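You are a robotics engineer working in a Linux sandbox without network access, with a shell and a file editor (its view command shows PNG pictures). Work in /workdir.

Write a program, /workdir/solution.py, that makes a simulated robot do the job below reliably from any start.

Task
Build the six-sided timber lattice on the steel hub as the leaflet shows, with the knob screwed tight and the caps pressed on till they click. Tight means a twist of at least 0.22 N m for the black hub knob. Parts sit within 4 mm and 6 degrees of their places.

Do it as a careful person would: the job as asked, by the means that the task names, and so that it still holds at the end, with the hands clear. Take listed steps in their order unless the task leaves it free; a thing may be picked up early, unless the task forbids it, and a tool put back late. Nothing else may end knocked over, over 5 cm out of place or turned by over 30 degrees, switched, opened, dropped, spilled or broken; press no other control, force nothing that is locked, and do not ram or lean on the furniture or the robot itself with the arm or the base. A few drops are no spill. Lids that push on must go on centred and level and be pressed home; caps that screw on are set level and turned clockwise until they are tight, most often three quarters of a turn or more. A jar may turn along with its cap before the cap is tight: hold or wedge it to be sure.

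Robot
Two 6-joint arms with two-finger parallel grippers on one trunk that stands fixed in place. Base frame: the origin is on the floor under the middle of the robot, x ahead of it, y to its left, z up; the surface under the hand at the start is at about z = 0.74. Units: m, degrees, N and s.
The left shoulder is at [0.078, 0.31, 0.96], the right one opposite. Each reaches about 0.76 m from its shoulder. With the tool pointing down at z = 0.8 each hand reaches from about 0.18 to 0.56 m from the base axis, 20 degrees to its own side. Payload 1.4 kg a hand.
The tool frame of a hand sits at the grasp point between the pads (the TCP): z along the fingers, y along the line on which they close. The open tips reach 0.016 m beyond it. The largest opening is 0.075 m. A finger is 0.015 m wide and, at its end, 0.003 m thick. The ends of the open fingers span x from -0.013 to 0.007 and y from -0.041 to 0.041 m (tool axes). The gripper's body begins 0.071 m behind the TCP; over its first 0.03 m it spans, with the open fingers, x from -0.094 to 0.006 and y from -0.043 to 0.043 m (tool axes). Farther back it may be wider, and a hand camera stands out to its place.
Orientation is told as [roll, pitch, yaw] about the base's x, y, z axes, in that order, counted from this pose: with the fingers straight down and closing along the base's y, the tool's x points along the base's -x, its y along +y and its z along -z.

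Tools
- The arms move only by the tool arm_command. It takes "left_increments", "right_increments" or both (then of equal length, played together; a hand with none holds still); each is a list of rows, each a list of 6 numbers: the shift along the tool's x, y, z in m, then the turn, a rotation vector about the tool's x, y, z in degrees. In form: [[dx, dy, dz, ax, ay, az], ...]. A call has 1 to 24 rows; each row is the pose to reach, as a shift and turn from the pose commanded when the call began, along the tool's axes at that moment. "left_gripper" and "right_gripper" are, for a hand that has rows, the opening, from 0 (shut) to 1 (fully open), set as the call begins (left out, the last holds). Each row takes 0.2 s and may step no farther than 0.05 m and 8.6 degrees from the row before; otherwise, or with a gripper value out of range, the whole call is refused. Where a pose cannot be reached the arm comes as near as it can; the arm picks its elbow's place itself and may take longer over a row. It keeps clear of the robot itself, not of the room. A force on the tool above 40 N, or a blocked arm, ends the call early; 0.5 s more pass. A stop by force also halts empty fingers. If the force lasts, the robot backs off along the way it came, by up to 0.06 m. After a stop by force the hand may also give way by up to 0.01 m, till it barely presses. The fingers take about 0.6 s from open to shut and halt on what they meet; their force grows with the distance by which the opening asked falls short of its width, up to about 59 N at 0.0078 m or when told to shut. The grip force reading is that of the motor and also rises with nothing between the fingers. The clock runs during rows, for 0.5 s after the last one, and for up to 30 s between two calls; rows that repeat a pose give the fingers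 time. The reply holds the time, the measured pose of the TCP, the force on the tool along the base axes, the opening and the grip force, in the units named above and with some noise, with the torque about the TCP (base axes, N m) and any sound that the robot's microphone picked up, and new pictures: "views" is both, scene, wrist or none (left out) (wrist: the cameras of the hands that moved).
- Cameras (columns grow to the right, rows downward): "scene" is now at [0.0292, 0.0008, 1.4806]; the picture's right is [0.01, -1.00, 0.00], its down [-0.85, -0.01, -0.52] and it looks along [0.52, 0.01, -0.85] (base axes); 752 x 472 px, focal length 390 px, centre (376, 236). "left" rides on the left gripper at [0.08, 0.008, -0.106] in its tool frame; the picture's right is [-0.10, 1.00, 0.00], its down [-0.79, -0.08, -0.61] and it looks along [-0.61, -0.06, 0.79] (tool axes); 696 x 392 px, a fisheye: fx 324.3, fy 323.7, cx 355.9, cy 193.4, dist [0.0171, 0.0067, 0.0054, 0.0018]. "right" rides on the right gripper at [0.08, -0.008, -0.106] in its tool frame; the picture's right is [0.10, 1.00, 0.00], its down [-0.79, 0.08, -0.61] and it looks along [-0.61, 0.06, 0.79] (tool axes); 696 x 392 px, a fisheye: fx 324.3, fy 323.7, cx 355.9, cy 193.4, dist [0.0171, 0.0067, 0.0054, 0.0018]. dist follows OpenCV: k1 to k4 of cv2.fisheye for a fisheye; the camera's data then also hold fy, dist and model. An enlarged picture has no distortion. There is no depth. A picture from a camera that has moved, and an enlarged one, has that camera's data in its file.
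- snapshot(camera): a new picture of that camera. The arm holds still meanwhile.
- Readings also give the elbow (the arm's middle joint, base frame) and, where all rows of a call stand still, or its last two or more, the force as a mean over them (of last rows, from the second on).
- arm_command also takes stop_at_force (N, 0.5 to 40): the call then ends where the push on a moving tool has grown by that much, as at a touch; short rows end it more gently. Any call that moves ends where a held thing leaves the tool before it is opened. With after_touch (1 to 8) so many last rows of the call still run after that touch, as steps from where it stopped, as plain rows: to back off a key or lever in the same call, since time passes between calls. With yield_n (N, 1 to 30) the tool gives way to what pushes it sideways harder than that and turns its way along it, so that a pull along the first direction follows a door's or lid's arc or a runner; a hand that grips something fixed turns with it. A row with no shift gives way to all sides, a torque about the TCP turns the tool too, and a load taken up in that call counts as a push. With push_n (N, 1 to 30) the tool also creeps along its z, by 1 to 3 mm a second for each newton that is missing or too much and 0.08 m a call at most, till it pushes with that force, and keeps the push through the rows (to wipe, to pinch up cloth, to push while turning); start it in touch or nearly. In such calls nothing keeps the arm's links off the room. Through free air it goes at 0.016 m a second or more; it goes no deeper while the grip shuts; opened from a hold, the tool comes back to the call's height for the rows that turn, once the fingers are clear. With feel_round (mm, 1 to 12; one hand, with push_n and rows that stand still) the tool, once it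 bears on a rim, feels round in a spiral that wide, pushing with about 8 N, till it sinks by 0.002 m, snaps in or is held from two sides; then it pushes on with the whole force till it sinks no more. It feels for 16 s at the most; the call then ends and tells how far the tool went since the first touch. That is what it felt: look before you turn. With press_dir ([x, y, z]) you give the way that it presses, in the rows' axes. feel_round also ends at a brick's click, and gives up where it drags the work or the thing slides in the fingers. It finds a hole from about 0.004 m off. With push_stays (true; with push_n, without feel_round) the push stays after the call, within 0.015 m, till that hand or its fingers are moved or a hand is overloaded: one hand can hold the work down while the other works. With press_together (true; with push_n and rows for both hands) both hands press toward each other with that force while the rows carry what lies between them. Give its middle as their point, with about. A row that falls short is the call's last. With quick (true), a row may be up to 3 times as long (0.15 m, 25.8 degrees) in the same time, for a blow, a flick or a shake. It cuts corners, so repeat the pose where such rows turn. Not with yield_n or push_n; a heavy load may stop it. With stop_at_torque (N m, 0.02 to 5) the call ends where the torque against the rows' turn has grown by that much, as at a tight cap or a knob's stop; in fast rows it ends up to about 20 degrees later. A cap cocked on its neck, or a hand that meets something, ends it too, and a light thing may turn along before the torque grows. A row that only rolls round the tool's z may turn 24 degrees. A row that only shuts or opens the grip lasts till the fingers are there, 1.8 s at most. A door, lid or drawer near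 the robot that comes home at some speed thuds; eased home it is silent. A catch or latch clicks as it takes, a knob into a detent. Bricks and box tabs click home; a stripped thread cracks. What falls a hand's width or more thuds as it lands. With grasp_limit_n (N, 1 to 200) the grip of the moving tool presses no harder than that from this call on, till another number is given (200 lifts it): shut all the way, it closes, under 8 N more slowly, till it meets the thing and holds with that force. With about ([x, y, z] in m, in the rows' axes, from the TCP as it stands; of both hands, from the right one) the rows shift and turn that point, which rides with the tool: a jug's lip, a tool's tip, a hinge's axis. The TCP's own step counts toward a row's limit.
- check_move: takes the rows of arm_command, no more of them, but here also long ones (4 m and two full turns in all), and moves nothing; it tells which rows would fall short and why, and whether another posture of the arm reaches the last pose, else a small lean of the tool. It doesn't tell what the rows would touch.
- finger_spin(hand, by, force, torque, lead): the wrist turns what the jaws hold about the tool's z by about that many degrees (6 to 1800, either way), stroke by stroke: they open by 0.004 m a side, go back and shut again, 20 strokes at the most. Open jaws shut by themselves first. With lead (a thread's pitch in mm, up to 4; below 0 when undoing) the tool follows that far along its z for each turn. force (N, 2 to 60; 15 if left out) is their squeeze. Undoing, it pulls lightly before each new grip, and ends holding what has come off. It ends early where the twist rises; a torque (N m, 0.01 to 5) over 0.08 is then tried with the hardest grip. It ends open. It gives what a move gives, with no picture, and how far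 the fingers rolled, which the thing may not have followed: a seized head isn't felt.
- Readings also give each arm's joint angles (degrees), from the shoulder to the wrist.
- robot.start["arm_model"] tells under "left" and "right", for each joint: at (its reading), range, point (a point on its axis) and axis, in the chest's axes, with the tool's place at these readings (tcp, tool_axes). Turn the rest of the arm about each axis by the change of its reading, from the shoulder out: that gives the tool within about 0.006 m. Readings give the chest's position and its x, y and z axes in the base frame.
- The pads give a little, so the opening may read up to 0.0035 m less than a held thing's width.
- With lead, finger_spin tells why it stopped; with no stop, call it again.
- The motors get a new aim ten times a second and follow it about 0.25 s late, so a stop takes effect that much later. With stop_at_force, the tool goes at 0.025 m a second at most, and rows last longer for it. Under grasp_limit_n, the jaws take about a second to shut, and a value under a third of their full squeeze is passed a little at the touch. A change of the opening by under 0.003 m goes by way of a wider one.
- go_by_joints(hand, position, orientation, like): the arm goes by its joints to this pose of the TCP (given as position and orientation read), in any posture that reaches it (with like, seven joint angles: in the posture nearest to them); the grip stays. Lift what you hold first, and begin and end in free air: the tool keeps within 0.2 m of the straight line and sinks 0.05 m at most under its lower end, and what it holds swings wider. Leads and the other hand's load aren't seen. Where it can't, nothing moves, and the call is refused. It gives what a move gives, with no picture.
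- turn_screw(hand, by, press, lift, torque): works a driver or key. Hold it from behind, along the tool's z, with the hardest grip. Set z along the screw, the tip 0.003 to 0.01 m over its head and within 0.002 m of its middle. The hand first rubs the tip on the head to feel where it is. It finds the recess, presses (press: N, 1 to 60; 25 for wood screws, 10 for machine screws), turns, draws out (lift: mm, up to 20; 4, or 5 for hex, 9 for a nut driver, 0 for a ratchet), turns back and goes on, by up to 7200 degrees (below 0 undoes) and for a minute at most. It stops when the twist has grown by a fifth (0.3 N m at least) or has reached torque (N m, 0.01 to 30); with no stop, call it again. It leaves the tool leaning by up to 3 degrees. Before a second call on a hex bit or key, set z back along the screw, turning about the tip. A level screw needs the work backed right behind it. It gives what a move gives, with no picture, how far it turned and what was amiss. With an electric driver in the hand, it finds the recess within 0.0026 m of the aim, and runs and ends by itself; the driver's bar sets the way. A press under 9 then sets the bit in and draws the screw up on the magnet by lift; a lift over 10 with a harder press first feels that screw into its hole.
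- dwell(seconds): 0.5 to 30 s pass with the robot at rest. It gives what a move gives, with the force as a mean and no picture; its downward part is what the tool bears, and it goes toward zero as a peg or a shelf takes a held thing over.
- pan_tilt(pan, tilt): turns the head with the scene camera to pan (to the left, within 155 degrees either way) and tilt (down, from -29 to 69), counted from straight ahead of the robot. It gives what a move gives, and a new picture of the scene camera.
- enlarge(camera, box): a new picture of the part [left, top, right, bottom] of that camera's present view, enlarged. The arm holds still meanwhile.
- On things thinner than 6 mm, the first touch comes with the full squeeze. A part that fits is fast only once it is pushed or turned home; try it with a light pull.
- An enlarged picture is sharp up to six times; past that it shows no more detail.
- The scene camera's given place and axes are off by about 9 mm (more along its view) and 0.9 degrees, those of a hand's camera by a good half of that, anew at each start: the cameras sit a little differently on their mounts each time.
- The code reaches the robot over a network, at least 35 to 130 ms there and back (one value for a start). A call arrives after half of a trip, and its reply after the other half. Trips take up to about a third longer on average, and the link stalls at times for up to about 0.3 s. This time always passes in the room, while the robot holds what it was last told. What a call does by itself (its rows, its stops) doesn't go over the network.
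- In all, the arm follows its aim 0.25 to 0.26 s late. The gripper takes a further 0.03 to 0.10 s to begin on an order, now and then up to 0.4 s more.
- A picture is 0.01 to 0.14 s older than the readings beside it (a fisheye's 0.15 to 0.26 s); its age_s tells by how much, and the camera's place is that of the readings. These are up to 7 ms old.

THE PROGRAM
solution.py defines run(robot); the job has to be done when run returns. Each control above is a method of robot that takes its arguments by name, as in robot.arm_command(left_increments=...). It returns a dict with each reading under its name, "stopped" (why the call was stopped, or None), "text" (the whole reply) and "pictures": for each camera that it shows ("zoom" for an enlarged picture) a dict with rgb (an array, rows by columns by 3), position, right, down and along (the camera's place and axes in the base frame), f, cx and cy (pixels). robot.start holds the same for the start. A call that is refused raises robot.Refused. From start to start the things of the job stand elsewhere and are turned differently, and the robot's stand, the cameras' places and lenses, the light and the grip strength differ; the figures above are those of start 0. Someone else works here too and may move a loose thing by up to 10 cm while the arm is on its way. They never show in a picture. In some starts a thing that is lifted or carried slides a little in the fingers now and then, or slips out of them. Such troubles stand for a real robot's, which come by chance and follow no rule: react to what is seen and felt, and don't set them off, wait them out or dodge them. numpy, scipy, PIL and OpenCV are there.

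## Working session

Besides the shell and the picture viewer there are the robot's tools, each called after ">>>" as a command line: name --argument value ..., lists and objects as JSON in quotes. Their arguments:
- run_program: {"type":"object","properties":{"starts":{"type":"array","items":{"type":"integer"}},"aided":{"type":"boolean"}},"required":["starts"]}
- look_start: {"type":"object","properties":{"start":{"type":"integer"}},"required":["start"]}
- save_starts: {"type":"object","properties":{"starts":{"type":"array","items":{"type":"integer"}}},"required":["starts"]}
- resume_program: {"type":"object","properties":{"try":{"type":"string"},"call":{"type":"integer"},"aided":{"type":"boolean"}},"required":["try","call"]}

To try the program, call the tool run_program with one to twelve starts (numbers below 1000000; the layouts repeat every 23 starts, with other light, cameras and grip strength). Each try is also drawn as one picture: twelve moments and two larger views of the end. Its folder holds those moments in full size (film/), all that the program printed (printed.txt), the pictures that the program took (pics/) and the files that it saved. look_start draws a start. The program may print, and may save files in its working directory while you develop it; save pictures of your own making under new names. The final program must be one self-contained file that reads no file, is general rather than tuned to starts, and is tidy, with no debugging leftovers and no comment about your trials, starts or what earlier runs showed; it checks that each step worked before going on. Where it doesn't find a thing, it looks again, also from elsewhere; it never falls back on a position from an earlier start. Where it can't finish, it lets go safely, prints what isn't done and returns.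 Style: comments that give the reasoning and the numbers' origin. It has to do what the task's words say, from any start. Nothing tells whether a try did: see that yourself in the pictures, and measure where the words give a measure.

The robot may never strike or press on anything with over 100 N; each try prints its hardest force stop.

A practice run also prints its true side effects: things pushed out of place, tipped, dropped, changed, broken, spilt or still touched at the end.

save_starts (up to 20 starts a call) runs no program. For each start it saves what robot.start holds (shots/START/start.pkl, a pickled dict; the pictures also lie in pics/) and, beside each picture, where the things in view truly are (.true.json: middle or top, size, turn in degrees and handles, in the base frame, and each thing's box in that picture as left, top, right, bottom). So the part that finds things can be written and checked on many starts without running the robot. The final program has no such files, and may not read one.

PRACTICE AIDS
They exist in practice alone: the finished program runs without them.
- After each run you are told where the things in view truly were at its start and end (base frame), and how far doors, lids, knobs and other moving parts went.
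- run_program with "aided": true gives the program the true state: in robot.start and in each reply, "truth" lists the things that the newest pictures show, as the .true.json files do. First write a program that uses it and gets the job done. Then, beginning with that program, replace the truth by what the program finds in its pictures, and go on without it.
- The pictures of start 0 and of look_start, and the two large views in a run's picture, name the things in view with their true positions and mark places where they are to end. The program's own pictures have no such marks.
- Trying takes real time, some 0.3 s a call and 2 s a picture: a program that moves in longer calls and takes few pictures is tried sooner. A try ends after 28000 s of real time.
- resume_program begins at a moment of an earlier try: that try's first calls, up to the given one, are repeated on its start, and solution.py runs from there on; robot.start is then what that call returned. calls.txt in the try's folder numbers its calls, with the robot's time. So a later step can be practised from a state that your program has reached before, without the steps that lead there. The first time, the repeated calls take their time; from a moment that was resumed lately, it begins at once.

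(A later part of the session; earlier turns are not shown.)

```bash
cd /workdir; sed -n 200,345p src/a80_grasps.py
```

```text
            self.takes[arm, part] = grasps, (costs[0] + table.costs)[grasps], turns[0, grasps]
        return self.takes[arm, part]

    def seating(self, seats):
        """For each arm, seat and grasp, the cost and the turn at which the seat can be filled."""
        table, places = GRASPS[seats[0].kind], self.site @ np.array([seat.local for seat in seats])
        size = len(self.arms), len(seats), len(table.tools)
        costs, turns = np.full(size, np.inf), np.zeros(size, int)
        # What lies loose in the lattice's place will be gone by then.
        ignore = [part for part in self.room.things if (self.in_the_way(part) if part in self.loose else not self.hub_in_place())]
        for k, arm in enumerate(self.arms):
            rated = self.rate(arm, table, places, np.flatnonzero(table.seating), ignore)
            costs[k][:, table.seating], turns[k][:, table.seating] = rated
        # A hard seat has to be filled all the same, so the best way to fill it costs 2 at most.
        return costs - np.clip((costs + table.costs).min((0, 2)) - 2, 0, 50)[:, None], turns

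    def hub_in_place(self):
        return norm(self.hub.pose[:2, 3] - self.site[:2, 3]) < 1e-6

    def off_site(self, kind, places):
        """How near a part in this place, or in each of these, comes to the lattice's middle."""
        return norm(apply(places, kind.shape.points)[..., :2] - self.site[:2, 3]).min(-1)

    def in_the_way(self, part, radius=CLEARING):
        return self.off_site(part.kind, part.pose) < radius

    def nearest_site(self):
        """All pins must be over the bench when their caps are pressed on, and clear of the robot's plate."""
        return max(self.bench.corners()[:, 0].min() + PIN_CIRCLE, 0.37)

    def cramped(self, sites):
        """The cost of these sites' nearness to the bench's edge and to the leaflet."""
        depth, between_ends = self.bench.behind_leaflet(sites[:, :2, 3])
        leaflet = np.maximum(-depth, -between_ends)
        return 100 * (ramp(self.nearest_site() - sites[:, 0, 3], 0.001, 0.02) + ramp(leaflet, 0.21, 0.15) ** 2)

    def choose_site(self):
        """Where to build: the arms should reach all seats, and few things should have to give way."""
        xs = self.nearest_site() + np.arange(0, 0.07, 0.015)
        sites = np.concatenate([[self.hub.pose], flat(*grid(xs, np.arange(-0.12, 0.121, 0.02), np.arange(0, 60, 10) * DEG), TABLE)])
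        costs = self.EXTRA_MOVE * (np.arange(len(sites)) > 0) + self.cramped(sites)
        for part in self.loose:
            if part.kind is not SPOKE:
                distances = norm(apply(part.pose, part.kind.shape.points)[:, :2] - sites[:, None, :2, 3]).min(1)
                costs += self.EXTRA_MOVE * ramp(distances, self.CLEARING + 0.01, self.CLEARING - 0.005)
        for seat in self.seats:
            table = GRASPS[seat.kind]
            grasps = np.flatnonzero(table.seating & (table.costs < 2))
            side = np.sign(np.median([part.pose[1, 3] for part in self.loose if part.kind is seat.kind] or [0]))
            costs += np.min([(self.rate(arm, table, sites @ seat.local, grasps)[0] + table.costs[grasps]).min(1)
                             + self.EXTRA_MOVE * (arm.side == -side) for arm in self.arms], 0).clip(0, 50)
        # The fewer of the ways round the knob a hand can reach, the more strokes it needs.
        knob = sites[:, None] @ shift(z=SPOKE_HEIGHT) @ spin(np.arange(24) * 15 * DEG) @ GRASPS[KNOB].tools[0]
        strokes = [(arm.reach(knob.reshape(-1, 4, 4))[1] > 8 * DEG).reshape(len(sites), -1).sum(1) for arm in self.arms]
        return sites[np.argmin(costs + self.EXTRA_MOVE * ramp(np.max(strokes, 0), 12, 4))]

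    def to_seat(self, seats):
        """The best direct move onto one of the seats that are due, of a plan that fills them all."""
        parts = [part for part in self.loose if part.kind is seats[0].kind]
        moves = {}
        for arm, seat_costs, seat_turns in zip(self.arms, *self.seating(seats)):
            for row, part in enumerate(parts):
                grasps, costs, turns = self.taking(arm, part)
                for column, seat in enumerate(seats if len(grasps) else ()):
                    total = costs + seat_costs[column, grasps]
                    best, known = total.argmin(), moves.get((row, column))
                    if total[best] < (known.cost if known else 2 * self.EXTRA_MOVE):
                        put = part.kind.turns[seat_turns[column, grasps[best]]] @ GRASPS[part.kind].tools[grasps[best]]
                        moves[row, column] = Move("mount", total[best], arm, part, GRASPS[part.kind], grasps[best], turns[best],
                                                  put, seat=seat)
        table = np.outer(np.ones(len(parts)), [self.EXTRA_MOVE * (4 if seat.step == seats[0].step else 2) for seat in seats])
        for pair, move in moves.items():
            table[pair] = move.cost
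        planned = [moves[pair] for pair in zip(*linear_sum_assignment(table)) if pair in moves]
        due = [move for move in planned if move.seat.step == seats[0].step and self.room.load_gaps(
            move.part.kind, (self.site @ move.seat.local)[None], set(self.room.things) - set(self.loose) | {move.part}) > 5 * MM]
        return min(due, key=lambda move: move.cost - 10 * self.in_the_way(move.part), default=None)

    def to_place(self, part, places, bonus=0.0, rolled=None):
        """The best move of a part to one of these places on the bench, each with its own extra cost."""
        table, extra, moves = GRASPS[part.kind], bonus + np.zeros(len(places)), []
        puts = rolled or table
        for arm in self.arms:
            grasps, costs, turns = self.taking(arm, part)
            costs = costs + (rolled.costs[grasps] if rolled else 0)
            keep = np.argsort(costs)[:min(24, np.isfinite(costs).sum())]
            if not len(keep) or not len(places):
                continue
            grasps, costs, turns = grasps[keep], costs[keep], turns[keep]
            hopeful = np.argsort(extra + (costs + self.rate(arm, puts, places, grasps)[0]).min(1))[:12]
            put_costs, put_turns = self.rate(arm, puts, places[hopeful], grasps, [part])
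            total = extra[hopeful, None] + costs + put_costs
            row, column = np.unravel_index(total.argmin(), total.shape)
            if np.isfinite(total[row, column]):
                put = part.kind.turns[put_turns[row, column]] @ puts.tools[grasps[column]]
                moves.append(Move("carry", total[row, column], arm, part, table, grasps[column], turns[column], put,
                                  place=places[hopeful[row]]))
        return cheapest(moves)

    def prospects(self, kind, places, wishes, ignore=None):
        """For each place and wish, the least cost of taking a part from there for that wish.
        The wishes are given as what they cost with each arm (first axis) and grasp (last axis)."""
        result = np.full((len(places), wishes.shape[1]), 3.0 * self.EXTRA_MOVE)
        for arm, costs in zip(self.arms, wishes):
            grasps = np.flatnonzero(costs.min(0) < self.EXTRA_MOVE)
            if len(grasps) and len(places):
                taking = self.rate(arm, GRASPS[kind], places, grasps, ignore)[0]
                result = np.minimum(result, (taking[:, None] + costs[:, grasps]).min(2))
        return result

    def on_bench(self, kind, places):
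        """Whether these places are well on the bench, and in the head's view."""
        points = apply(places, kind.shape.points)[..., :2]
        return (self.bench.inside(points).min(1) > 15 * MM) & self.bench.in_view(places[:, :2, 3], self.bench.eye())

    def aside(self, part, must=None, shun=None):
        """A move to a free place outside the lattice's, from where the part can go straight to most
        seats of its kind. If it must fulfil a wish from there, it is taken again at once, so a place
        inside will do at a pinch. Around shun, a tool's pose, there has to be room for the hand.
        A tipped part is rolled toward upright, or else put where it can be."""
        kind = part.kind
        places = flat(*RANDOM.uniform((0.22, -0.65, 0), (0.65, 0.65, 2 * np.pi), (5000, 3)).T, TABLE)
        places = places[self.on_bench(kind, places)]
        gaps, inside = self.room.load_gaps(kind, places, [part]), self.off_site(kind, places) < self.CLEARING + 8 * MM
        free = np.flatnonzero((gaps > 12 * MM) & (~inside | (must is not None)))[:400]
        places, gaps, inside = places[free], gaps[free], inside[free]
        seats = [seat for seat in self.seats if seat.kind is kind.upright and seat.part is None]
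        costs = self.prospects(kind.upright, places, self.seating(seats)[0] + GRASPS[kind.upright].costs).mean(1)
        costs += 4 * ramp(gaps, Room.FAR, 12 * MM) + 3 * norm(places[:, :2, 3] - part.pose[:2, 3]) + self.EXTRA_MOVE * inside
        if shun is not None:
            costs += 20 * ramp(norm(places[:, :2, 3] - shun[:2, 3]), 0.3, 0.2)
        if kind in ROLLED:
            move = self.to_place(part, places, costs, ROLLED[kind])
            if move:
                return move
            must = np.tile(ROLLED[kind].costs, (2, 1))
        if must is not None and np.isfinite(must.min()):
            # What is in the hand's way takes long to work out, so that is done for the likeliest places only.
            wish = must[:, None] - must.min()
            prospects = self.prospects(kind, places, wish)[:, 0] + 2
            likely = np.argsort(costs + 3 * prospects)[:40]
            prospects[likely] = self.prospects(kind, places[likely], wish, [part])[:, 0]
            costs += 3 * prospects
            # If one move doesn't bring it to a place that will do, it must bring it 5 cm nearer to one.
            hopeless = prospects >= 3 * self.EXTRA_MOVE
            if hopeless.all():
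```

```bash
cd /workdir; cat src/a25_hand.py src/a50_kinematics.py src/a60_bench.py src/a90_arm.py
```

```text
# The hand, in its tool frame, from pictures of it and from the data sheet. A finger is a
# triangular plate, upright in front and slanting away behind; y counts from its pad.
FINGER_FRONT = MM * np.array([(6.3, 2.9, 16), (6.4, 5.6, 0), (7.3, 7.7, -14), (6.6, 14.8, -29), (6.9, 21.2, -45)])
FINGER_BACK = MM * np.array([(-4.8, 0.1, 16), (-11.8, 0, 8), (-19.5, 0.2, 0), (-44, 0.9, -15)])
FINGER_TIP = 16 * MM
FULL_OPENING = 75 * MM


def finger_shape(side):
    shape, mirror = Shape(), np.array([1, side, 1])
    front, back = FINGER_FRONT * mirror, FINGER_BACK * mirror
    tip = front[0] * (1, 0, 1)
    for edge, other in ((front, side * Y - X), (back, 2 * side * Y - X)):
        for a, b in zip(edge, edge[1:]):
            shape.line(a, b, X, other)
    shape.line(tip, front[0], X, UP, 3, 3)
    shape.line(tip, back[0], -side * Y, UP)
    root = MM * mirror * np.array([(6.5, 0, -70), (6.5, 23.5, -52), (6.5, 23.5, -70), (-94, 0, -48), (-94, 23.5, -70)])
    shape.hull(np.vstack([tip, front[:3], back[:3], front[2] * (1, 0, 1)]))
    shape.hull(np.vstack([front[2:], back[2:], front[2] * (1, 0, 1), root]))
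    return shape.done()


def block_shape(*bounds):
    shape = Shape()
    shape.block(*bounds)
    return shape.done()


FINGERS = [Kind("finger", 2, 0, finger_shape(side), 0, np.zeros(3), np.zeros(3)) for side in (-1, 1)]
PALM = block_shape(-94 * MM, 8 * MM, 60 * MM, -100 * MM, -58 * MM)


def hand_points():
    """Points on the hand's outside: x, y, z, and their shift along y for each unit of opening."""
    depths = np.array([16, 12, 8, 3, -3, -10, -18, -27, -36, -46])
    thickness = np.interp(-depths * MM, -FINGER_FRONT[:, 2], FINGER_FRONT[:, 1]) / MM
    back = np.interp(-depths, (-16, 0, 29, 46), (-7, -26, -64, -94))
    points = [(x, side * y, z, side / 2) for side in (-1, 1) for z, outer, behind in zip(depths, thickness, back)
              for x in (6.5, behind) for y in (0, outer)]
    points += [(x, side * y, z, side / 2) for side in (-1, 1) for x, z in ((0, 16), (-38, -9), (-48, -17), (-58, -25))
               for y in (0, np.interp(-z, -depths, thickness))]
    palm, wrist = box_points((-94, -60, -26, 8), (-60, -30, 0, 30, 60), (-58,)), box_points((-94, 8), (-45, 45), (-100, -170))
    camera = box_points((64, 96), (-26, 0, 26), (-96, -130))
    points += [(*point, 0) for point in np.vstack([palm, wrist, camera])]
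    return np.array(points) * (MM, MM, MM, 1)


HAND_POINTS = hand_points()

# ----------------------------------------------------------------------------
# The arms' kinematics
# ----------------------------------------------------------------------------

class Linkage:
    """One arm as robot.start["arm_model"] describes it, in the base frame."""

    def __init__(self, start, hand):
        model = start["arm_model"][hand]
        chest = pose(np.array(start["chest axes"]).T, start["chest position"])
        self.used = [i for i, (low, high) in enumerate(model["range"]) if high > low]
        self.zero = np.radians(model["at"])[self.used]
        self.low, self.high = np.radians(model["range"])[self.used].T
        self.points = apply(chest, model["point"])[self.used]
        self.axes = unit(np.array(model["axis"])[self.used] @ chest[:3, :3].T)
        u, _, vt = np.linalg.svd(np.array(model["tool_axes"]).T)
        self.tool = chest @ pose(u @ vt, model["tcp"])
        # Stretched straight up, the arm shows the lengths that the closed solution needs.
        self.upright = np.array([0, 0, 0, 0, 90 * DEG, 0])
        tool, jacobian, points = self.forward(self.upright)
        self.signs = np.sign((jacobian[3:].T * [UP, Y, Y, Y, X, UP]).sum(1))
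        self.base = np.r_[points[0, :2], points[1, 2]]
        self.shoulder = points[1, 0] - points[0, 0]
        self.upper, self.fore = np.diff(points[1:4, [2, 0]], axis=0) @ (1, 1j)
        wrist = np.r_[points[5, :2], points[4, 2]]
        self.neck = wrist[2] - points[3, 2]
        self.wrist = apply(inverse(tool), wrist)

    def forward(self, joints):
        """The tool's pose, its Jacobian (shift and turn per joint), and the joints' places."""
        T, points, axes = np.eye(4), [], []
        for point, axis, angle in zip(self.points, self.axes, joints - self.zero):
            points.append(T[:3, :3] @ point + T[:3, 3])
            axes.append(T[:3, :3] @ axis)
            rotation = turn(axis * angle)
            T = T @ pose(rotation, point - rotation @ point)
        T = T @ self.tool
        points, axes = np.array(points), np.array(axes)
        return T, np.vstack([np.cross(axes, T[:3, 3] - points).T, axes.T]), points

    def solve(self, tools, errors=np.zeros(6)):
        """Joint readings, elbow up, for a stack of poses, and each one's room (in radians) to the
        nearest joint limit or to the stretched elbow; below 0 the pose is out of reach."""
        x, y, z = (apply(tools, [self.wrist])[:, 0] - self.base).T
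        azimuth = np.arctan2(y, x)
        axes = (spin(-azimuth) @ tools)[:, :3, :3]
        pitch = np.arctan2(axes[:, 0, 2], axes[:, 2, 2]) % (2 * np.pi)
        # In the arm's plane, places are complex numbers: up is real, outward imaginary.
        reach = z + 1j * (np.hypot(x, y) - self.shoulder) - self.neck * np.exp(1j * pitch)
        upper, fore = abs(self.upper), abs(self.fore)
        cosine = (abs(reach) ** 2 - upper ** 2 - fore ** 2) / (2 * upper * fore)
        # Near the full stretch the joints race and the robot's own solver may give up, so the arm
        # is called stretched at a bend of 18 degrees, 6 mm short of it, and never sent below 14.
        bend = np.arccos(np.clip(cosine, -1, 1))
        slack = np.where(cosine > 1, 1 - cosine, bend) - max(self.signs[2] * errors[2], 0) - 18 * DEG
        bend = np.maximum(bend, 14 * DEG)
        shoulder = wrap(np.angle(reach / (upper + fore * np.exp(1j * bend)) / self.upper))
        elbow = bend - np.angle(self.fore / self.upper)
        joints = self.upright - errors + self.signs * np.c_[
            azimuth, shoulder, elbow, pitch - shoulder - elbow,
            -np.arcsin(np.clip(axes[:, 1, 2], -1, 1)), np.arctan2(axes[:, 1, 0], axes[:, 1, 1])]
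        return joints, np.minimum(np.minimum(joints - self.low, self.high - joints).min(1), slack)

    def within(self, joints):
        """These joint angles, kept off the limits by the 1.5 degrees that a command may be off."""
        return np.clip(joints, self.low + 1.5 * DEG, self.high - 1.5 * DEG)

    def angles(self, tool):
        return self.solve(tool[None])[0][0]

    def weight(self, joints, load):
        """The torques that the arm's own weight (a guess from its looks) and a load in kg put on the joints."""
        tool, jacobian, points = self.forward(joints)
        masses = np.array([1.3, 1.0, 0.4, 0.4, 0.7, load])
        places = np.array([(points[1] + points[2]) / 2, (points[2] + points[3]) / 2, points[3], points[5],
                           apply(tool, (-0.04, 0, -0.1)), tool[:3, 3]])
        levers = np.cross(places[None] - points[:, None], -9.81 * UP) * jacobian[3:].T[:, None]
        return (levers.sum(2) * (np.arange(6)[:, None] <= (1, 2, 3, 4, 5, 5))) @ masses


class Hand:
    """Where a hand truly is. The readings come from the motors; the truth differs by joint offsets,
    gear ratios, bending under weight, the place of the arm's foot, and a small rest that is the
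    same for postures that are near each other. The filter learns all that from the pictures."""

    REST = spread(0.7, 0.1)
    TYPICAL = np.array([0, 30, 85, 50, 90, 0]) * DEG

    def __init__(self, belief, start, name):
        self.belief, self.name = belief, name
        self.side = 1 if name == "left" else -1
        self.linkage = Linkage(start, name)
        self.offsets = belief.add(np.array([1, 1.2, 1.2, 3, 3, 3]) * DEG)
        self.ratios = belief.add(np.full(6, 0.008))
        self.bending = belief.add(np.array([0, 0.2, 0.25, 0.7, 0.7, 0]) * DEG)   # for each N m
        self.foot = belief.add(spread(12, 0.7))
        self.rest = belief.add(self.REST)
        self.load, self.joints = 0.0, None
        self.fingers = [Frame(belief, np.eye(4), self) for _ in FINGERS]
        for finger, kind in zip(self.fingers, FINGERS):
            finger.kind = kind
        self.read(start)
        self.camera = Camera(name, belief, inverse(self.reading) @ Picture(start["pictures"][name]).pose, self, spread(4, 0.4))

    def read(self, reply):
        joints = np.radians(reply[self.name + "_joint angles"])[self.linkage.used]
        if self.joints is not None:
            self.belief.fade(self.rest, self.REST, np.exp(-norm(joints - self.joints) / 0.6))
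        self.joints = joints
        rotation = Rotation.from_euler("xyz", reply[self.name + "_orientation"], degrees=True).as_matrix()
        self.reading = pose(rotation @ FINGERS_DOWN, reply[self.name + "_position"])
        self.opening = reply[self.name + "_opening"]
        self.force = np.array(reply.get(self.name + "_mean force", reply[self.name + "_wrist_force"]))
        self.torque = np.array(reply[self.name + "_torque"])
        for finger, way in zip(self.fingers, (-0.5, 0.5)):
            finger.anchor = shift(y=way * self.opening)
        self.located = None

    def model(self, joints, reading, x):
        """The true pose that goes with a reading, and its twist for a change of the state."""
        linkage = self.linkage
        sweep, torques = joints - self.TYPICAL, linkage.weight(joints, self.load)
        T, jacobian, _ = linkage.forward(joints + x[self.offsets] + x[self.ratios] * sweep + x[self.bending] * torques)
        jacobian[:3] += np.cross(T[:3, 3], jacobian[3:].T).T
        foot = shift(*linkage.base)
        T = foot @ stepped(x[self.foot]) @ inverse(foot) @ T @ inverse(linkage.forward(joints)[0]) @ reading
        J = np.zeros((6, len(x)))
        J[:, self.offsets], J[:, self.ratios], J[:, self.bending] = jacobian, jacobian * sweep, jacobian * torques
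        J[:, self.foot], J[:, self.rest] = twist(foot), twist(T)
        return T @ stepped(x[self.rest]), J

    def locate(self, x):
        if self.located is None or not np.array_equal(x, self.located[0]):
            self.located = x.copy(), self.model(self.joints, self.reading, x)
        return self.located[1]

    @property
    def pose(self):
        return self.locate(self.belief.x)[0]

    def reach(self, tools):
        """Linkage.solve for true poses, with the errors of a typical posture."""
        x, linkage = self.belief.x, self.linkage
        foot = shift(*linkage.base)
        errors = x[self.offsets] + x[self.bending] * linkage.weight(self.TYPICAL, self.load)
        return linkage.solve(foot @ inverse(stepped(x[self.foot])) @ inverse(foot) @ tools, errors)

    def reading_for(self, tool):
        """The reading at which the tool truly has this pose."""
        reading = tool
        for _ in range(3):
            joints = self.linkage.angles(reading)
            reading = reading @ inverse(self.model(joints, reading, self.belief.x)[0]) @ tool
        return reading


# ----------------------------------------------------------------------------
# The bench and the leaflet that stands on it
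# ----------------------------------------------------------------------------

class Bench:
    """The bench's corners and the leaflet's foot. They are kept as pixels of the head's camera,
    so that they follow what is learnt about that camera later on."""

    CELL = 4 * MM

    def __init__(self, picture, camera):
        self.picture, self.camera = picture, camera
        xs, ys = np.arange(0.05, 1.2, self.CELL), np.arange(-1, 1, self.CELL)
        cells = np.transpose(grid(xs, ys, [TABLE]))
        pixels = self.pixels(cells)
        blue, pale, dark = (picture.sample(picture.tones[name], pixels.reshape(len(xs), -1, 2)) > 0.5
                            for name in ("bench", "lath", "spoke"))
        # A row of parts may cut the blue in two, so their colours join it up.
        joined = ndimage.binary_closing(blue | pale | dark, np.ones((3, 3)))
        blue &= self.largest(joined & picture.inside(pixels).reshape(blue.shape), 7)
        corners = cv2.boxPoints(cv2.minAreaRect(cells[blue.ravel(), :2].astype(np.float32)))
        self.corner_pixels = self.pixels(np.c_[corners, np.full(4, TABLE)])
        # The leaflet is the only thing on the bench that is more than 12 cm across. It leans
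        # back, so its nearest edge in the picture is its foot.
        sheet = self.largest(~blue & (self.inside(cells[:, :2]) > 0).reshape(blue.shape), 31)
        self.foot_pixels = None
        if sheet.any():
            columns = np.flatnonzero(sheet.any(0))
            x, y = xs[sheet.argmax(0)[columns]], ys[columns]
            near = x < np.median(x) + 0.03
            for tolerance in (15 * MM, 8 * MM, 8 * MM):
                line = np.polyfit(y[near], x[near], 1)
                near = abs(np.polyval(line, y) - x) < tolerance
            ends = y[near][[0, -1]]
            self.foot_pixels = self.pixels(np.c_[np.polyval(line, ends), ends, np.full(2, TABLE)])

    @staticmethod
    def largest(mask, width):
        """The largest patch of the mask that is at least so many cells wide."""
        labels, _ = ndimage.label(cv2.morphologyEx(mask.astype(np.uint8), cv2.MORPH_OPEN, np.ones((width, width)),
                                                   borderValue=0))
        return labels == 1 + np.argmax(np.bincount(labels.ravel(), minlength=2)[1:])

    def eye(self):
        return self.picture.pose @ stepped(self.camera.belief.x[self.camera.index])

    def pixels(self, points):
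        return self.picture.project(apply(inverse(self.eye()), points))

    def corners(self):
        return self.picture.ground(self.eye(), self.corner_pixels)[:, :2]

    def inside(self, points):
        """How far these points (x, y) are inside the bench's edges."""
        corners = self.corners()
        middles = (corners + np.roll(corners, 1, 0)) / 2
        inward = unit(corners.mean(0) - middles)
        return (points @ inward.T - (middles * inward).sum(1)).min(-1)

    def behind_leaflet(self, points):
        """How far these points (x, y) are behind the leaflet's foot, and how far between its ends."""
        if self.foot_pixels is None:
            return np.full((2,) + points.shape[:-1], -1.0)
        ends = self.picture.ground(self.eye(), self.foot_pixels)[:, :2]
        along, offsets = unit(ends[1] - ends[0]), points - ends.mean(0)
        return offsets @ (along[1], -along[0]), norm(ends[1] - ends[0]) / 2 - abs(offsets @ along)

    def in_view(self, points, camera):
        """Whether a part may be seen at these points: the leaflet's drawings of parts don't count."""
        depth, between_ends = self.behind_leaflet(points)
        eye = camera[:2, 3]
        at_foot = points + (eye - points) * (np.maximum(depth, 0) / (depth - self.behind_leaflet(eye)[0]))[:, None]
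        # Rising toward the camera, the sheet covers a wedge that widens a little faster than the rays do.
        covered = (depth > 0) & (np.maximum(between_ends, self.behind_leaflet(at_foot)[1]) > 0)
        return (self.inside(points) > 0) & ~covered

# ----------------------------------------------------------------------------
# Moving an arm
# ----------------------------------------------------------------------------

class Setback(Exception):
    """A step didn't work; the program has to look round and plan anew."""


class Unreachable(Setback):
    """The arm can't go that way."""


def line(a, b, step):
    """The poses after a on the straight way to b, at most step (m) apart, or a like turn."""
    way = step_of(inverse(a) @ b)
    count = int(np.ceil(max(norm(way[:3]), 0.25 * norm(way[3:]), 1e-9) / step))
    return [between(a, b, (k + 1) / count) for k in range(count)]


class Arm(Hand):
    """A soft joint only moves once its command is ahead of it by what its friction takes. So
    each joint's command leads by that much while it moves, and by the bend that a load causes."""

    SLACK = np.array([0.22, 0.38, 0.3, 0.33, 0.4, 0.35]) * DEG
    STIFFNESS = np.array([80, 80, 80, 10, 10, 10])   # N m for each radian

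    def __init__(self, call, belief, start, name):
        super().__init__(belief, start, name)
        self.call = call
        self.command = self.reading   # rows count from the pose last commanded, which isn't told
        self.held, self.calibrated = None, False

    def aim(self, reading, lead=0.0, push=0.0):
        """The command that holds the tool at a reading, pushing down with that force."""
        joints = self.linkage.angles(reading)
        jacobian = self.linkage.forward(joints)[1]
        # With its command more than some 13 cm ahead, the robot takes the arm for blocked.
        push = min(push, 0.125 / norm(jacobian[:3] @ (jacobian[2] / self.STIFFNESS)))
        lead = lead + jacobian[2] * (9.81 * self.load - push) / self.STIFFNESS
        return self.linkage.forward(self.linkage.within(joints + lead))[0]

    def play(self, commands, opening=None, **options):
        """Send these commanded poses, in as many rows and calls as the robot's limits ask for."""
        poses = [self.command]
        for command in commands:
            way = step_of(inverse(poses[-1]) @ command)
            count = int(max(norm(way[:3]) / 0.047, norm(way[3:]) / (8 * DEG))) + 1
            poses += [between(poses[-1], command, (k + 1) / count) for k in range(count)]
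        if opening is not None:
            options[self.name + "_gripper"] = float(np.clip(opening / FULL_OPENING, 0, 1))
        views = options.pop("views", "none")
        for first in range(1, len(poses), 24):
            chunk = poses[first:first + 24]
            rows = [(step_of(inverse(self.command) @ T) / spread(1000, 1)).tolist() for T in chunk]
            reply = self.call("arm_command", **{self.name + "_increments": rows}, **options,
                              views=views if first + 24 >= len(poses) else "none")
            self.command = chunk[-1]
            if reply["stopped"] or "out of reach" in reply["text"]:
                self.command = self.aim(self.reading)
                if reply["stopped"]:
                    raise Setback(f"the {self.name} arm was stopped: {reply['stopped']}")
                raise Unreachable(f"the {self.name} arm fell short")
        return reply

    def leading(self, readings, push=0.0):
        """The commands that take the tool through these readings."""
        at, sides, commands = self.linkage.angles(self.reading), np.zeros(6), []
        for reading, joints in zip(readings, self.linkage.solve(np.array(readings))[0]):
            if abs(joints - self.linkage.within(joints)).max() > 8 * DEG:
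                raise Unreachable(f"a joint of the {self.name} arm is at its end")
            moving = abs(joints - at) > 0.04 * DEG
            sides, at = np.where(moving, np.sign(joints - at), sides), np.where(moving, joints, at)
            commands.append(self.aim(reading, sides * self.SLACK, push))
        return commands

    def follow(self, readings, wait=2, free=True, **options):
        """Go through these readings, wait there for so many rows, and ease off."""
        commands = self.leading(readings)
        reply = self.play(commands + commands[-1:] * wait + [self.aim(readings[-1])], **options)
        if free:   # then what the tool is off by is partly an error of the command as counted here
            self.command = between(self.command, self.aim(self.reading), 0.4)
        return reply

    def go(self, *tools, step=12 * MM, **options):
        """Go straight through these true poses, all of them near."""
        readings = [self.reading]
        for tool in tools:
            readings += readings[-1:] + line(readings[-1], self.reading_for(tool), step)
        return self.follow(readings[2:], **options)

    def press(self, tool, force, stir=0.0, **options):
        """Bear down toward this pose with that force, stirring in a circle of that radius."""
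        reading = self.reading_for(tool)
        commands = [self.aim(reading, push=force * part) for part in np.linspace(0, 1, 3 + int(force / 5))[1:]]
        for angle in np.arange(16) * 45 * DEG if stir else ():
            commands.append(shift(*apply(spin(angle), min(1, 0.4 + angle / 8) * stir * X)) @ self.aim(reading, push=force))
        return self.play(commands + [self.aim(reading, push=force)] * 2, **options)

    def relax(self, **options):
        """Stay where the tool is, without pushing."""
        return self.play(line(self.command, self.aim(self.reading), 0.02) + [self.aim(self.reading)], **options)

    def off(self, tool):
        """How far the tool is from a pose, with turns counted at 7 cm from it."""
        way = step_of(inverse(tool) @ self.pose)
        return np.hypot(norm(way[:3]), 0.07 * norm(way[3:]))

    def settle(self, tool, tolerance, tries):
        for _ in range(tries):
            if self.off(tool) > tolerance:
                self.go(tool, wait=1)
        return self.off(tool)

    def grip(self, opening, **options):
        return self.play([self.command] * 3, opening, **options)

    def raised(self, tool, height, inward=0.0):
        """The tool raised by that much, and drawn in as far as asked or as its reach demands."""
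        toward = (self.linkage.base - tool[:3, 3]) * (1, 1, 0)
        steps = np.clip(norm(toward) - 0.3, 0, inward) + np.arange(40) * 5 * MM
        tools = shift(*np.outer(steps, unit(toward)).T) @ shift(z=height) @ tool
        room = self.reach(tools)[1] / DEG
        # A degree of room, up to 10, is worth a centimetre; the first three are a must.
        return tools[np.argmax(np.minimum(room, 10) + 10 * np.minimum(room, 3) - 100 * steps)]

    def swing(self, stations):
        """Readings on the way by the joints to the last of these, slowing down as near to each as the joints go."""
        joints, readings = self.linkage.within(self.linkage.solve(np.array(stations))[0]), []
        for a, b, first, last in zip(stations, stations[1:], joints, joints[1:]):
            length = max(norm(b[:3, 3] - a[:3, 3]) / 0.028, abs(last - first).max() / (4.5 * DEG))
            if length > 0.02:
                count = int(length) + 2
                parts = 0.5 - 0.5 * np.cos(np.pi * np.arange(1, count + 1) / count)
                readings += [self.linkage.forward(first + part * (last - first))[0] for part in parts]
        return readings[:-1] + stations[-1:]

    def travel(self, tool, room, opening=None, **options):
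        """Go to a pose in free air by the lowest way that keeps 2 cm from everything."""
        start, best = self.pose, (np.inf, None, 0)
        width = max(self.opening, opening or 0)
        for lift, inward in sorted(itertools.product((-1, 0, 0.03, 0.06, 0.1, 0.16), (0, 0.1, 0.2)), key=sum):
            top = min(max(start[2, 3], tool[2, 3]) + lift, 1.02)   # no higher can the hand point down
            corners = [self.raised(end, max(top - end[2, 3], 0), inward) for end in (start, tool)]
            readings = self.swing([self.reading, *map(self.reading_for, corners + [tool])])
            tools = np.array([start] + [self.model(self.linkage.angles(T), T, self.belief.x)[0] for T in readings])
            gaps = room.gaps(self, tools, width)
            # Near the ends, no more room can be asked for than they have themselves.
            wanted = np.min([gaps[end] + 0.25 * norm(tools[:, :3, 3] - tools[end, :3, 3]) for end in (0, -1)], 0)
            lack = (np.minimum(wanted, 20 * MM) - gaps).max()
            if lack < best[0]:
                best = lack, readings, gaps.min() - min(gaps[0], 0)
            if lack < 2 * MM:
                break
        if best[2] < -1 * MM:
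            raise Unreachable(f"the {self.name} hand has no clear way")
        return self.follow(best[1], opening=opening, **options)
```

```bash
cd /workdir; cat src/b10_eyes.py src/b30_job.py
```

```text
# ----------------------------------------------------------------------------
# Keeping track of the parts
# ----------------------------------------------------------------------------

class Workshop:
    """The robot and the parts, and the ways to look at them."""

    def __init__(self, robot):
        self.robot, self.belief = robot, Belief()
        self.head = Camera("scene", self.belief, np.eye(4), None, spread(np.array([7, 7, 11]), 0.7))
        self.plate = Frame(self.belief, np.eye(4))
        self.parts = [Part(self.belief, kind) for kind in KINDS for _ in range(kind.count)]
        self.hub, self.seats = self.parts[0], make_seats()
        self.arms = [Arm(self.call, self.belief, robot.start, name) for name in ("left", "right")]
        self.bench = None
        self.sight = None   # the newest picture of a hand's camera
        self.clicks = 0     # the caps heard to snap on, less those heard to pop off
        self.tight = False  # whether the knob is

    def call(self, name, **arguments):
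        try:
            reply = getattr(self.robot, name)(**arguments)
        except self.robot.Refused as refusal:
            raise Setback(f"{name} was refused: {refusal}") from refusal
        if "left_position" in reply:
            for arm in self.arms:
                arm.read(reply)
        for text in reply["text"].splitlines():
            if text.startswith("heard"):
                self.clicks += text.count("snap") - text.count("pop")
        return reply

    def known(self):
        return [part for part in self.parts if part.known]

    def lattice(self):
        return [self.hub] + [seat.part for seat in self.seats if seat.part]

    def room(self):
        return Room(self.bench, self.arms, self.known())

    def missing(self):
        return [part for part in self.parts if not part.known]

    def screens(self):
        fingers = {finger: finger.kind.shape for arm in self.arms for finger in arm.fingers}
        return {self.plate: PLATE} | {arm: PALM for arm in self.arms} | fingers

    def view(self, camera, data):
        picture = Picture(data)
        if camera is self.head:
            camera.anchor = picture.pose
        camera.hues = picture.bench_hues(picture.pose, camera.hues)
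        picture.classify(camera.hues)
        return Sight(picture, camera, self.known(), self.screens())

    def enlarged(self, camera, box):
        return self.view(camera, self.call("enlarge", camera=camera.name, box=[int(edge) for edge in box])["pictures"]["zoom"])

    def zoom(self, sight, points):
        """The same view, enlarged round these points if that shows them much better."""
        size = np.array([sight.picture.width, sight.picture.height])
        pixels = sight.picture.project(apply(inverse(sight.camera.pose), points))
        share = max(1 / 6, (1.5 * np.ptp(pixels, axis=0) / size).max())   # past six times, there is no more detail
        if share > 0.6:
            sight.things = self.known()
            return sight
        half = np.ceil(size * share / 2)
        middle = np.clip(np.rint((pixels.min(0) + pixels.max(0)) / 2), half, size - half)
        return self.enlarged(sight.camera, (*(middle - half), *(middle + half)))

    def park(self, arm):
        """Beside the shoulder, the arm is out of the head's view and of the other arm's way."""
        tool = flat(0.12, arm.side * 0.58, arm.side * 60 * DEG, 1.0) @ pose(FINGERS_DOWN)
        if arm.off(tool) < 0.08:
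            return
        try:
            if self.bench:
                arm.travel(tool, self.room(), wait=0)
            else:
                arm.follow(arm.swing([arm.reading, arm.raised(arm.reading, max(1 - arm.reading[2, 3], 0)), tool]), wait=0)
        except Unreachable:
            # The robot finds a way by itself, but that may sag by 5 cm, so it has to begin high up.
            with contextlib.suppress(Unreachable):
                arm.go(arm.raised(arm.pose, max(TABLE + 0.2 - arm.pose[2, 3], 0)), step=20 * MM)
            joints = np.zeros(7)
            joints[arm.linkage.used] = arm.linkage.angles(tool) / DEG
            self.call("go_by_joints", hand=arm.name, position=tool[:3, 3].tolist(), orientation=[0, 0, arm.side * 60],
                      like=joints.tolist())
            arm.command = arm.aim(arm.reading)

    def lose(self, part):
        """The part isn't where it was believed to be."""
        if part.seat:
            part.seat.part = None
        if part.parent:
            part.hand_over(None)
        part.known, part.strayed, part.seat, part.kind = False, True, None, part.kind.upright

    def check_lattice(self, wide):
        """Find the lattice anew, in case it has been moved, and see that no part has left it."""
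        lattice = self.lattice()
        for moved in (False, True):
            if moved:
                wide.track(lattice, self.hub, [sliding(50, 20)], (len(lattice) + 1) // 2)
            close = self.zoom(wide, apply(self.hub.pose, circle_points(PIN_CIRCLE, SPOKE_HEIGHT)))
            visible = list(close.visible(lattice))
            good = close.track(visible, self.hub, (sliding(1, 1), sliding(8, 5)), max(len(visible) // 2, 1))
            if good:
                for part in lattice[1:]:
                    if part not in good and close.lacks(part) and not (self.tight and part.seat.step <= 3):
                        self.lose(part)
                return
        if len(lattice) > 1:
            raise Setback("the lattice isn't seen")
        self.lose(self.hub)

    def pick_out(self, sight):
        """Look for the missing parts in a picture, and tell where their colours show although none fits.
        Only a hand's camera is near enough to make out a part that lies on top of others."""
        puzzles = []
        for height, kind in itertools.product([TABLE] + [TABLE + 0.026] * (sight.camera is not self.head), KINDS):
            missing = [part for part in self.missing() if part.kind is kind and (part.strayed or height == TABLE)]
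            sight.things = self.known()
            places = sight.spot(kind, self.bench.in_view, len(missing) + 2, height) if missing else []
            pixels = [sight.picture.project(apply(inverse(sight.camera.pose), place[:3, 3])) for place in places]
            for place, pixel in zip(places, pixels):
                if missing:
                    # Each fit tells more about the camera, and so about where a pixel lies.
                    place[:2, 3] = sight.picture.ground(sight.camera.pose, pixel, height)[:2]
                    if self.zoom(sight, apply(place, kind.shape.points)).identify(missing[0], place):
                        self.found(missing.pop(0))
                    else:
                        puzzles.append(place[:2, 3])
        return puzzles

    def found(self, part):
        """Tidy up what a fit has told about a part."""
        seat = next(seat for seat in self.seats if seat.kind is KNOB)
        if part.kind is KNOB and len(self.lattice()) == 7 and norm(part.pose[:2, 3] - self.hub.pose[:2, 3]) < 5 * MM:
            # Its thread may have taken, so it can't be treated as loose.
            part.hand_over(self.hub)
            seat.part, part.seat = part, seat
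        elif part.pose[2, 3] != TABLE and not part.perched:
            part.lay_flat(sliding(3, 3))

    def survey(self):
        """Check all parts with the head's camera, and look for those whose places aren't known."""
        for arm in self.arms:
            self.park(arm)
        wide = self.view(self.head, self.call("pan_tilt", pan=0, tilt=58)["pictures"]["scene"])
        self.bench = self.bench or Bench(wide.picture, self.head)
        if self.hub.known:
            self.check_lattice(wide)
        for part in self.known():
            if part not in self.lattice() and wide.lacks(part):
                self.lose(part)
        return self.pick_out(wide)

    def search(self, puzzles):
        """Look for what the head doesn't find with the hands' cameras: where it was last and where
        the head was puzzled, twice and each time from another side, then all over."""
        places = [part.pose[:2, 3] for part in self.missing() if part.strayed] + puzzles[:3]
        for x, y in 2 * places + [self.hub.pose[:2, 3]] * self.hub.known + [(0.5, 0.35), (0.55, 0.1), (0.55, -0.2), (0.5, -0.5)]:
            if self.missing():
                arm, other = self.arms[::1 if y > RANDOM.uniform(-0.12, 0.12) else -1]
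                self.park(other)
                dx, dy = (x, y) - arm.linkage.base[:2]
                # Far places can only be seen with the hand pointing outward, near ones only with it turned in.
                yaws = np.arctan2(dy, dx) + RANDOM.uniform(-1, 1, 12) * np.linspace(50, 180, 12) * DEG
                tools = flat(x, y, yaws, TABLE) @ shift(-0.05) @ pose(turn(-15 * DEG * Y) @ FINGERS_DOWN)
                tools = np.array([arm.raised(tool, 0.16) for tool in tools])
                fit = (arm.reach(tools)[1] > 3 * DEG) & (self.room().hand_gaps(arm, tools, FULL_OPENING) > 5 * MM)
                with contextlib.suppress(Unreachable):
                    self.see(arm, arm.travel(tools[fit.argmax()], self.room(), FULL_OPENING, wait=3, views="wrist"))
                    self.pick_out(self.sight)

    def calibrate(self, arm):
        """Learn where the camera sits from the fingers, and the arm's errors from the parts."""
        for y, z, yaw, tilt, opening in ((0.3, 0.93, 10, 0, 75), (0.14, 0.9, -65, 15, 30), (0.3, 0.88, 45, 25, 50)):
            tool = flat(0.38, arm.side * y, arm.side * yaw * DEG, z) @ pose(turn(-tilt * DEG * Y) @ FINGERS_DOWN)
            reply = arm.travel(tool, self.room(), opening * MM, wait=4, views="wrist")
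            sight = self.view(arm.camera, reply["pictures"][arm.name])
            close = self.enlarged(arm.camera, (206, 110, 506, 380))
            Sight(close.picture, arm.camera, arm.fingers, {arm: PALM}).fit(arm.fingers)
            sight.fit(sight.visible(self.known()), 3)
        arm.calibrated = True

    def see(self, arm, reply=None):
        """Bring what the hand's camera shows up to date, and tell which parts it has confirmed."""
        reply = reply or arm.play([arm.command], views="wrist")
        sight, good = self.view(arm.camera, reply["pictures"][arm.name]), {}
        if arm.held:
            slips = spread(0.2, 0.2), spread(np.array([4, 0.5, 4]), 5), spread(10, 15)
            good = sight.track([arm.held], arm.held, slips, level=False)
        visible = sight.visible([part for part in self.known() if part is not arm.held])
        nearest = sorted(visible, key=lambda part: norm(part.pose[:3, 3] - arm.pose[:3, 3]))
        lattice = [part for part in nearest if part in self.lattice()][:8]
        loose = [part for part in nearest if part not in self.lattice()][:10 - len(lattice)]
        for part in [self.hub] + loose:
            part.loosen(sliding(0.1, 0.1), level=True)
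        good |= sight.fit(lattice + loose)
        clear = [part for part in lattice if visible[part].share > 0.5]
        if sum(part in good for part in clear) < len(clear) / 2:
            good |= sight.track(lattice, self.hub, (sliding(4, 3), sliding(15, 10)), (len(clear) + 1) // 2)
        for part in loose:
            if part not in good and visible[part].share > 0.5:
                good |= sight.track([part], part, (sliding(4, 4), sliding(15, 15)))
        self.sight = sight
        return good

    def viewpoint(self, arm, tool, height, things):
        """A pose about that far above the tool's, from where the hand's camera shows these things best."""
        room, camera, best = self.room(), arm.camera.local, (-np.inf, None)
        picture = Picture(self.robot.start["pictures"][arm.name])
        picture.margin = 30   # the camera may point some 5 degrees off
        level = spin(heading(tool @ spin(90 * DEG)))
        others = [(part.kind.shape, part.pose) for part in self.known() if part is not arm.held]
        for x, y in itertools.product((0, -0.05, 0.05), repeat=2):
            view = arm.raised(shift(*apply(level, (x, y, 0))) @ tool, height)
            if arm.reach(view[None])[1][0] < 0:
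                continue
            screens = [(PALM, view)] + [(part.kind.shape, view @ part.local) for part in [*arm.fingers, arm.held] if part]
            shares = [Outline(picture, view @ camera, thing.kind, thing.pose,
                              screens + [other for other in others if other[0] is not thing.kind.shape]).share
                      for thing in things]
            merit = min(np.mean(shares), 0.75) - 3 * np.hypot(x, y)
            merit -= 200 * max(15 * MM - room.gaps(arm, view[None], arm.opening)[0], 0)
            best = max(best, (merit, view), key=lambda pair: pair[0])
        return arm.raised(tool, height) if best[1] is None else best[1]


# ----------------------------------------------------------------------------
# The job
# ----------------------------------------------------------------------------

class Job(Fitter):
    """Goes through the leaflet's steps. Each move is planned from what is known then, so after
    a setback it is enough to empty the hands and look round."""

    def __init__(self, robot):
        super().__init__(robot)
        self.site, self.founded = None, False   # where the hub belongs, and whether it has been there
        self.move = None                        # the move under way
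        self.surveyed = None                    # the leaflet's step for which all was last checked

    def due(self):
        """The leaflet's step that is to be done, or None after the last."""
        return min((seat.step for seat in self.seats if not seat.part or seat.kind is KNOB and not self.tight), default=None)

    def planner(self):
        if self.site is None:
            planner = Planner(self.arms, self.bench, self.parts, self.seats)
            self.site = planner.choose_site() if planner.bare else self.hub.pose
            self.founded = norm(self.site[:2, 3] - self.hub.pose[:2, 3]) < 1e-6
        # A hub that has slid by a little stays there; one that has been pushed away has to go back.
        back = (self.site - self.hub.pose)[:2, 3]
        site = shift(*back * (norm(back) > 0.015)) @ self.hub.pose if self.founded else self.site
        return Planner(self.arms, self.bench, self.parts, self.seats, site)

    def look_round(self):
        puzzles = self.survey()
        for arm in self.arms:
            if not arm.calibrated:
                self.calibrate(arm)
                self.park(arm)
        self.search(puzzles)
        if not self.hub.known:
            raise Setback("the hub isn't found")
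        if len(self.lattice()) == 1 and self.site is not None and norm(self.hub.pose[:2, 3] - self.site[:2, 3]) > 0.02:
            self.site = None
        self.surveyed = self.due()

    def step(self, fetch):
        """Make the next move; without fetch, parts that are out of reach wait till they are due."""
        knob = next(seat.part for seat in self.seats if seat.kind is KNOB)
        self.move = move = self.knob_move(knob) if knob and not self.tight else self.planner().next_move(fetch)
        if move is None or move.action == "drag":   # then the lattice stays wherever it is afterwards
            self.site = None
        if move is None:
            raise Setback(f"no part for step {self.due()} can be taken")
        known = len(self.known())
        getattr(self, move.action)(move)
        self.founded |= move.part is self.hub
        if len(self.known()) < known or move.action == "drag":
            self.surveyed = None
        self.move = None

    def recover(self):
        """After a move that failed, get the hand empty and away from the parts."""
        move = self.move
        arm, part = move.arm, move.part
        part.snags.append((arm, move.grasp))
        move.setbacks += 1
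        arm.relax(opening=0 if arm.held else None)
        if arm.held and arm.opening < 3 * MM:
            arm.held, arm.load = None, 0.0
            self.lose(part)
        if not arm.held:
            arm.grip(max(arm.opening + PLAY, move.width + 2 * PLAY))
            arm.go(arm.raised(arm.pose, 0.04), wait=0)
        elif part.seat or move.seat and self.clicked(move):
            self.release(move)
        else:
            away = self.planner().put_away(move) if move.setbacks < 3 else None
            if away:
                arm.go(arm.raised(arm.pose, np.clip(TABLE + PIN_TOP + 0.01 - part.pose[2, 3], 0.01, 0.045)), wait=0)
                self.put(away)
            else:
                self.set_down(arm)
        self.move = None

    def set_down(self, arm):
        """Lower what the hand holds onto whatever lies below, and let it go."""
        lowest = apply(arm.held.pose, arm.held.kind.shape.points)[:, 2].min()
        with contextlib.suppress(Setback):
            arm.go(shift(z=TABLE - lowest) @ arm.pose, step=4 * MM, stop_at_force=8)
        self.lose(self.let_go(arm, None))
        arm.go(arm.raised(arm.pose, 0.04), wait=0)

    def build(self):
        """Go on till the lattice is whole, or till eight setbacks or 30 moves have brought no progress."""
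        progress = setbacks = moves = 0
        while setbacks < 8 and moves < 30:
            try:
                if self.move:
                    self.recover()
                if self.surveyed is None or self.surveyed != self.due():
                    self.look_round()
                if not self.due():
                    return
                moves += 1
                self.step(fetch=moves <= 15)
            except Setback as setback:
                print(f"Setback: {setback}.")
                self.surveyed = None
                setbacks += 1
            if len(self.lattice()) + self.tight > progress:
                progress, setbacks, moves = len(self.lattice()) + self.tight, 0, 0

    def leave(self):
        """Empty the hands and take them away, whatever has happened."""
        for _ in range(4):
            with contextlib.suppress(Setback):
                if self.move:
                    self.recover()
                for arm in self.arms:
                    self.park(arm)
                return

    def faults(self):
        """What isn't as the task asks."""
        faults = [] if self.tight else ["the knob isn't tight"]
        for seat in self.seats:
            if not seat.part:
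                faults.append(f"a {seat.kind.name} of step {seat.step} isn't mounted")
            elif norm(seat.part.local[:3, 3] - seat.local[:3, 3]) > 4 * MM:
                faults.append(f"a {seat.kind.name} seems to be over 4 mm off its place")
        if self.clicks < sum(part.kind is CAP for part in self.lattice()):
            faults.append("a cap was heard to pop off")
        return faults


def run(robot):
    job = Job(robot)
    try:
        job.build()
    finally:
        job.leave()
    print("Not done: " + "; ".join(job.faults()) + "." if job.faults() else "The lattice is built.")
```

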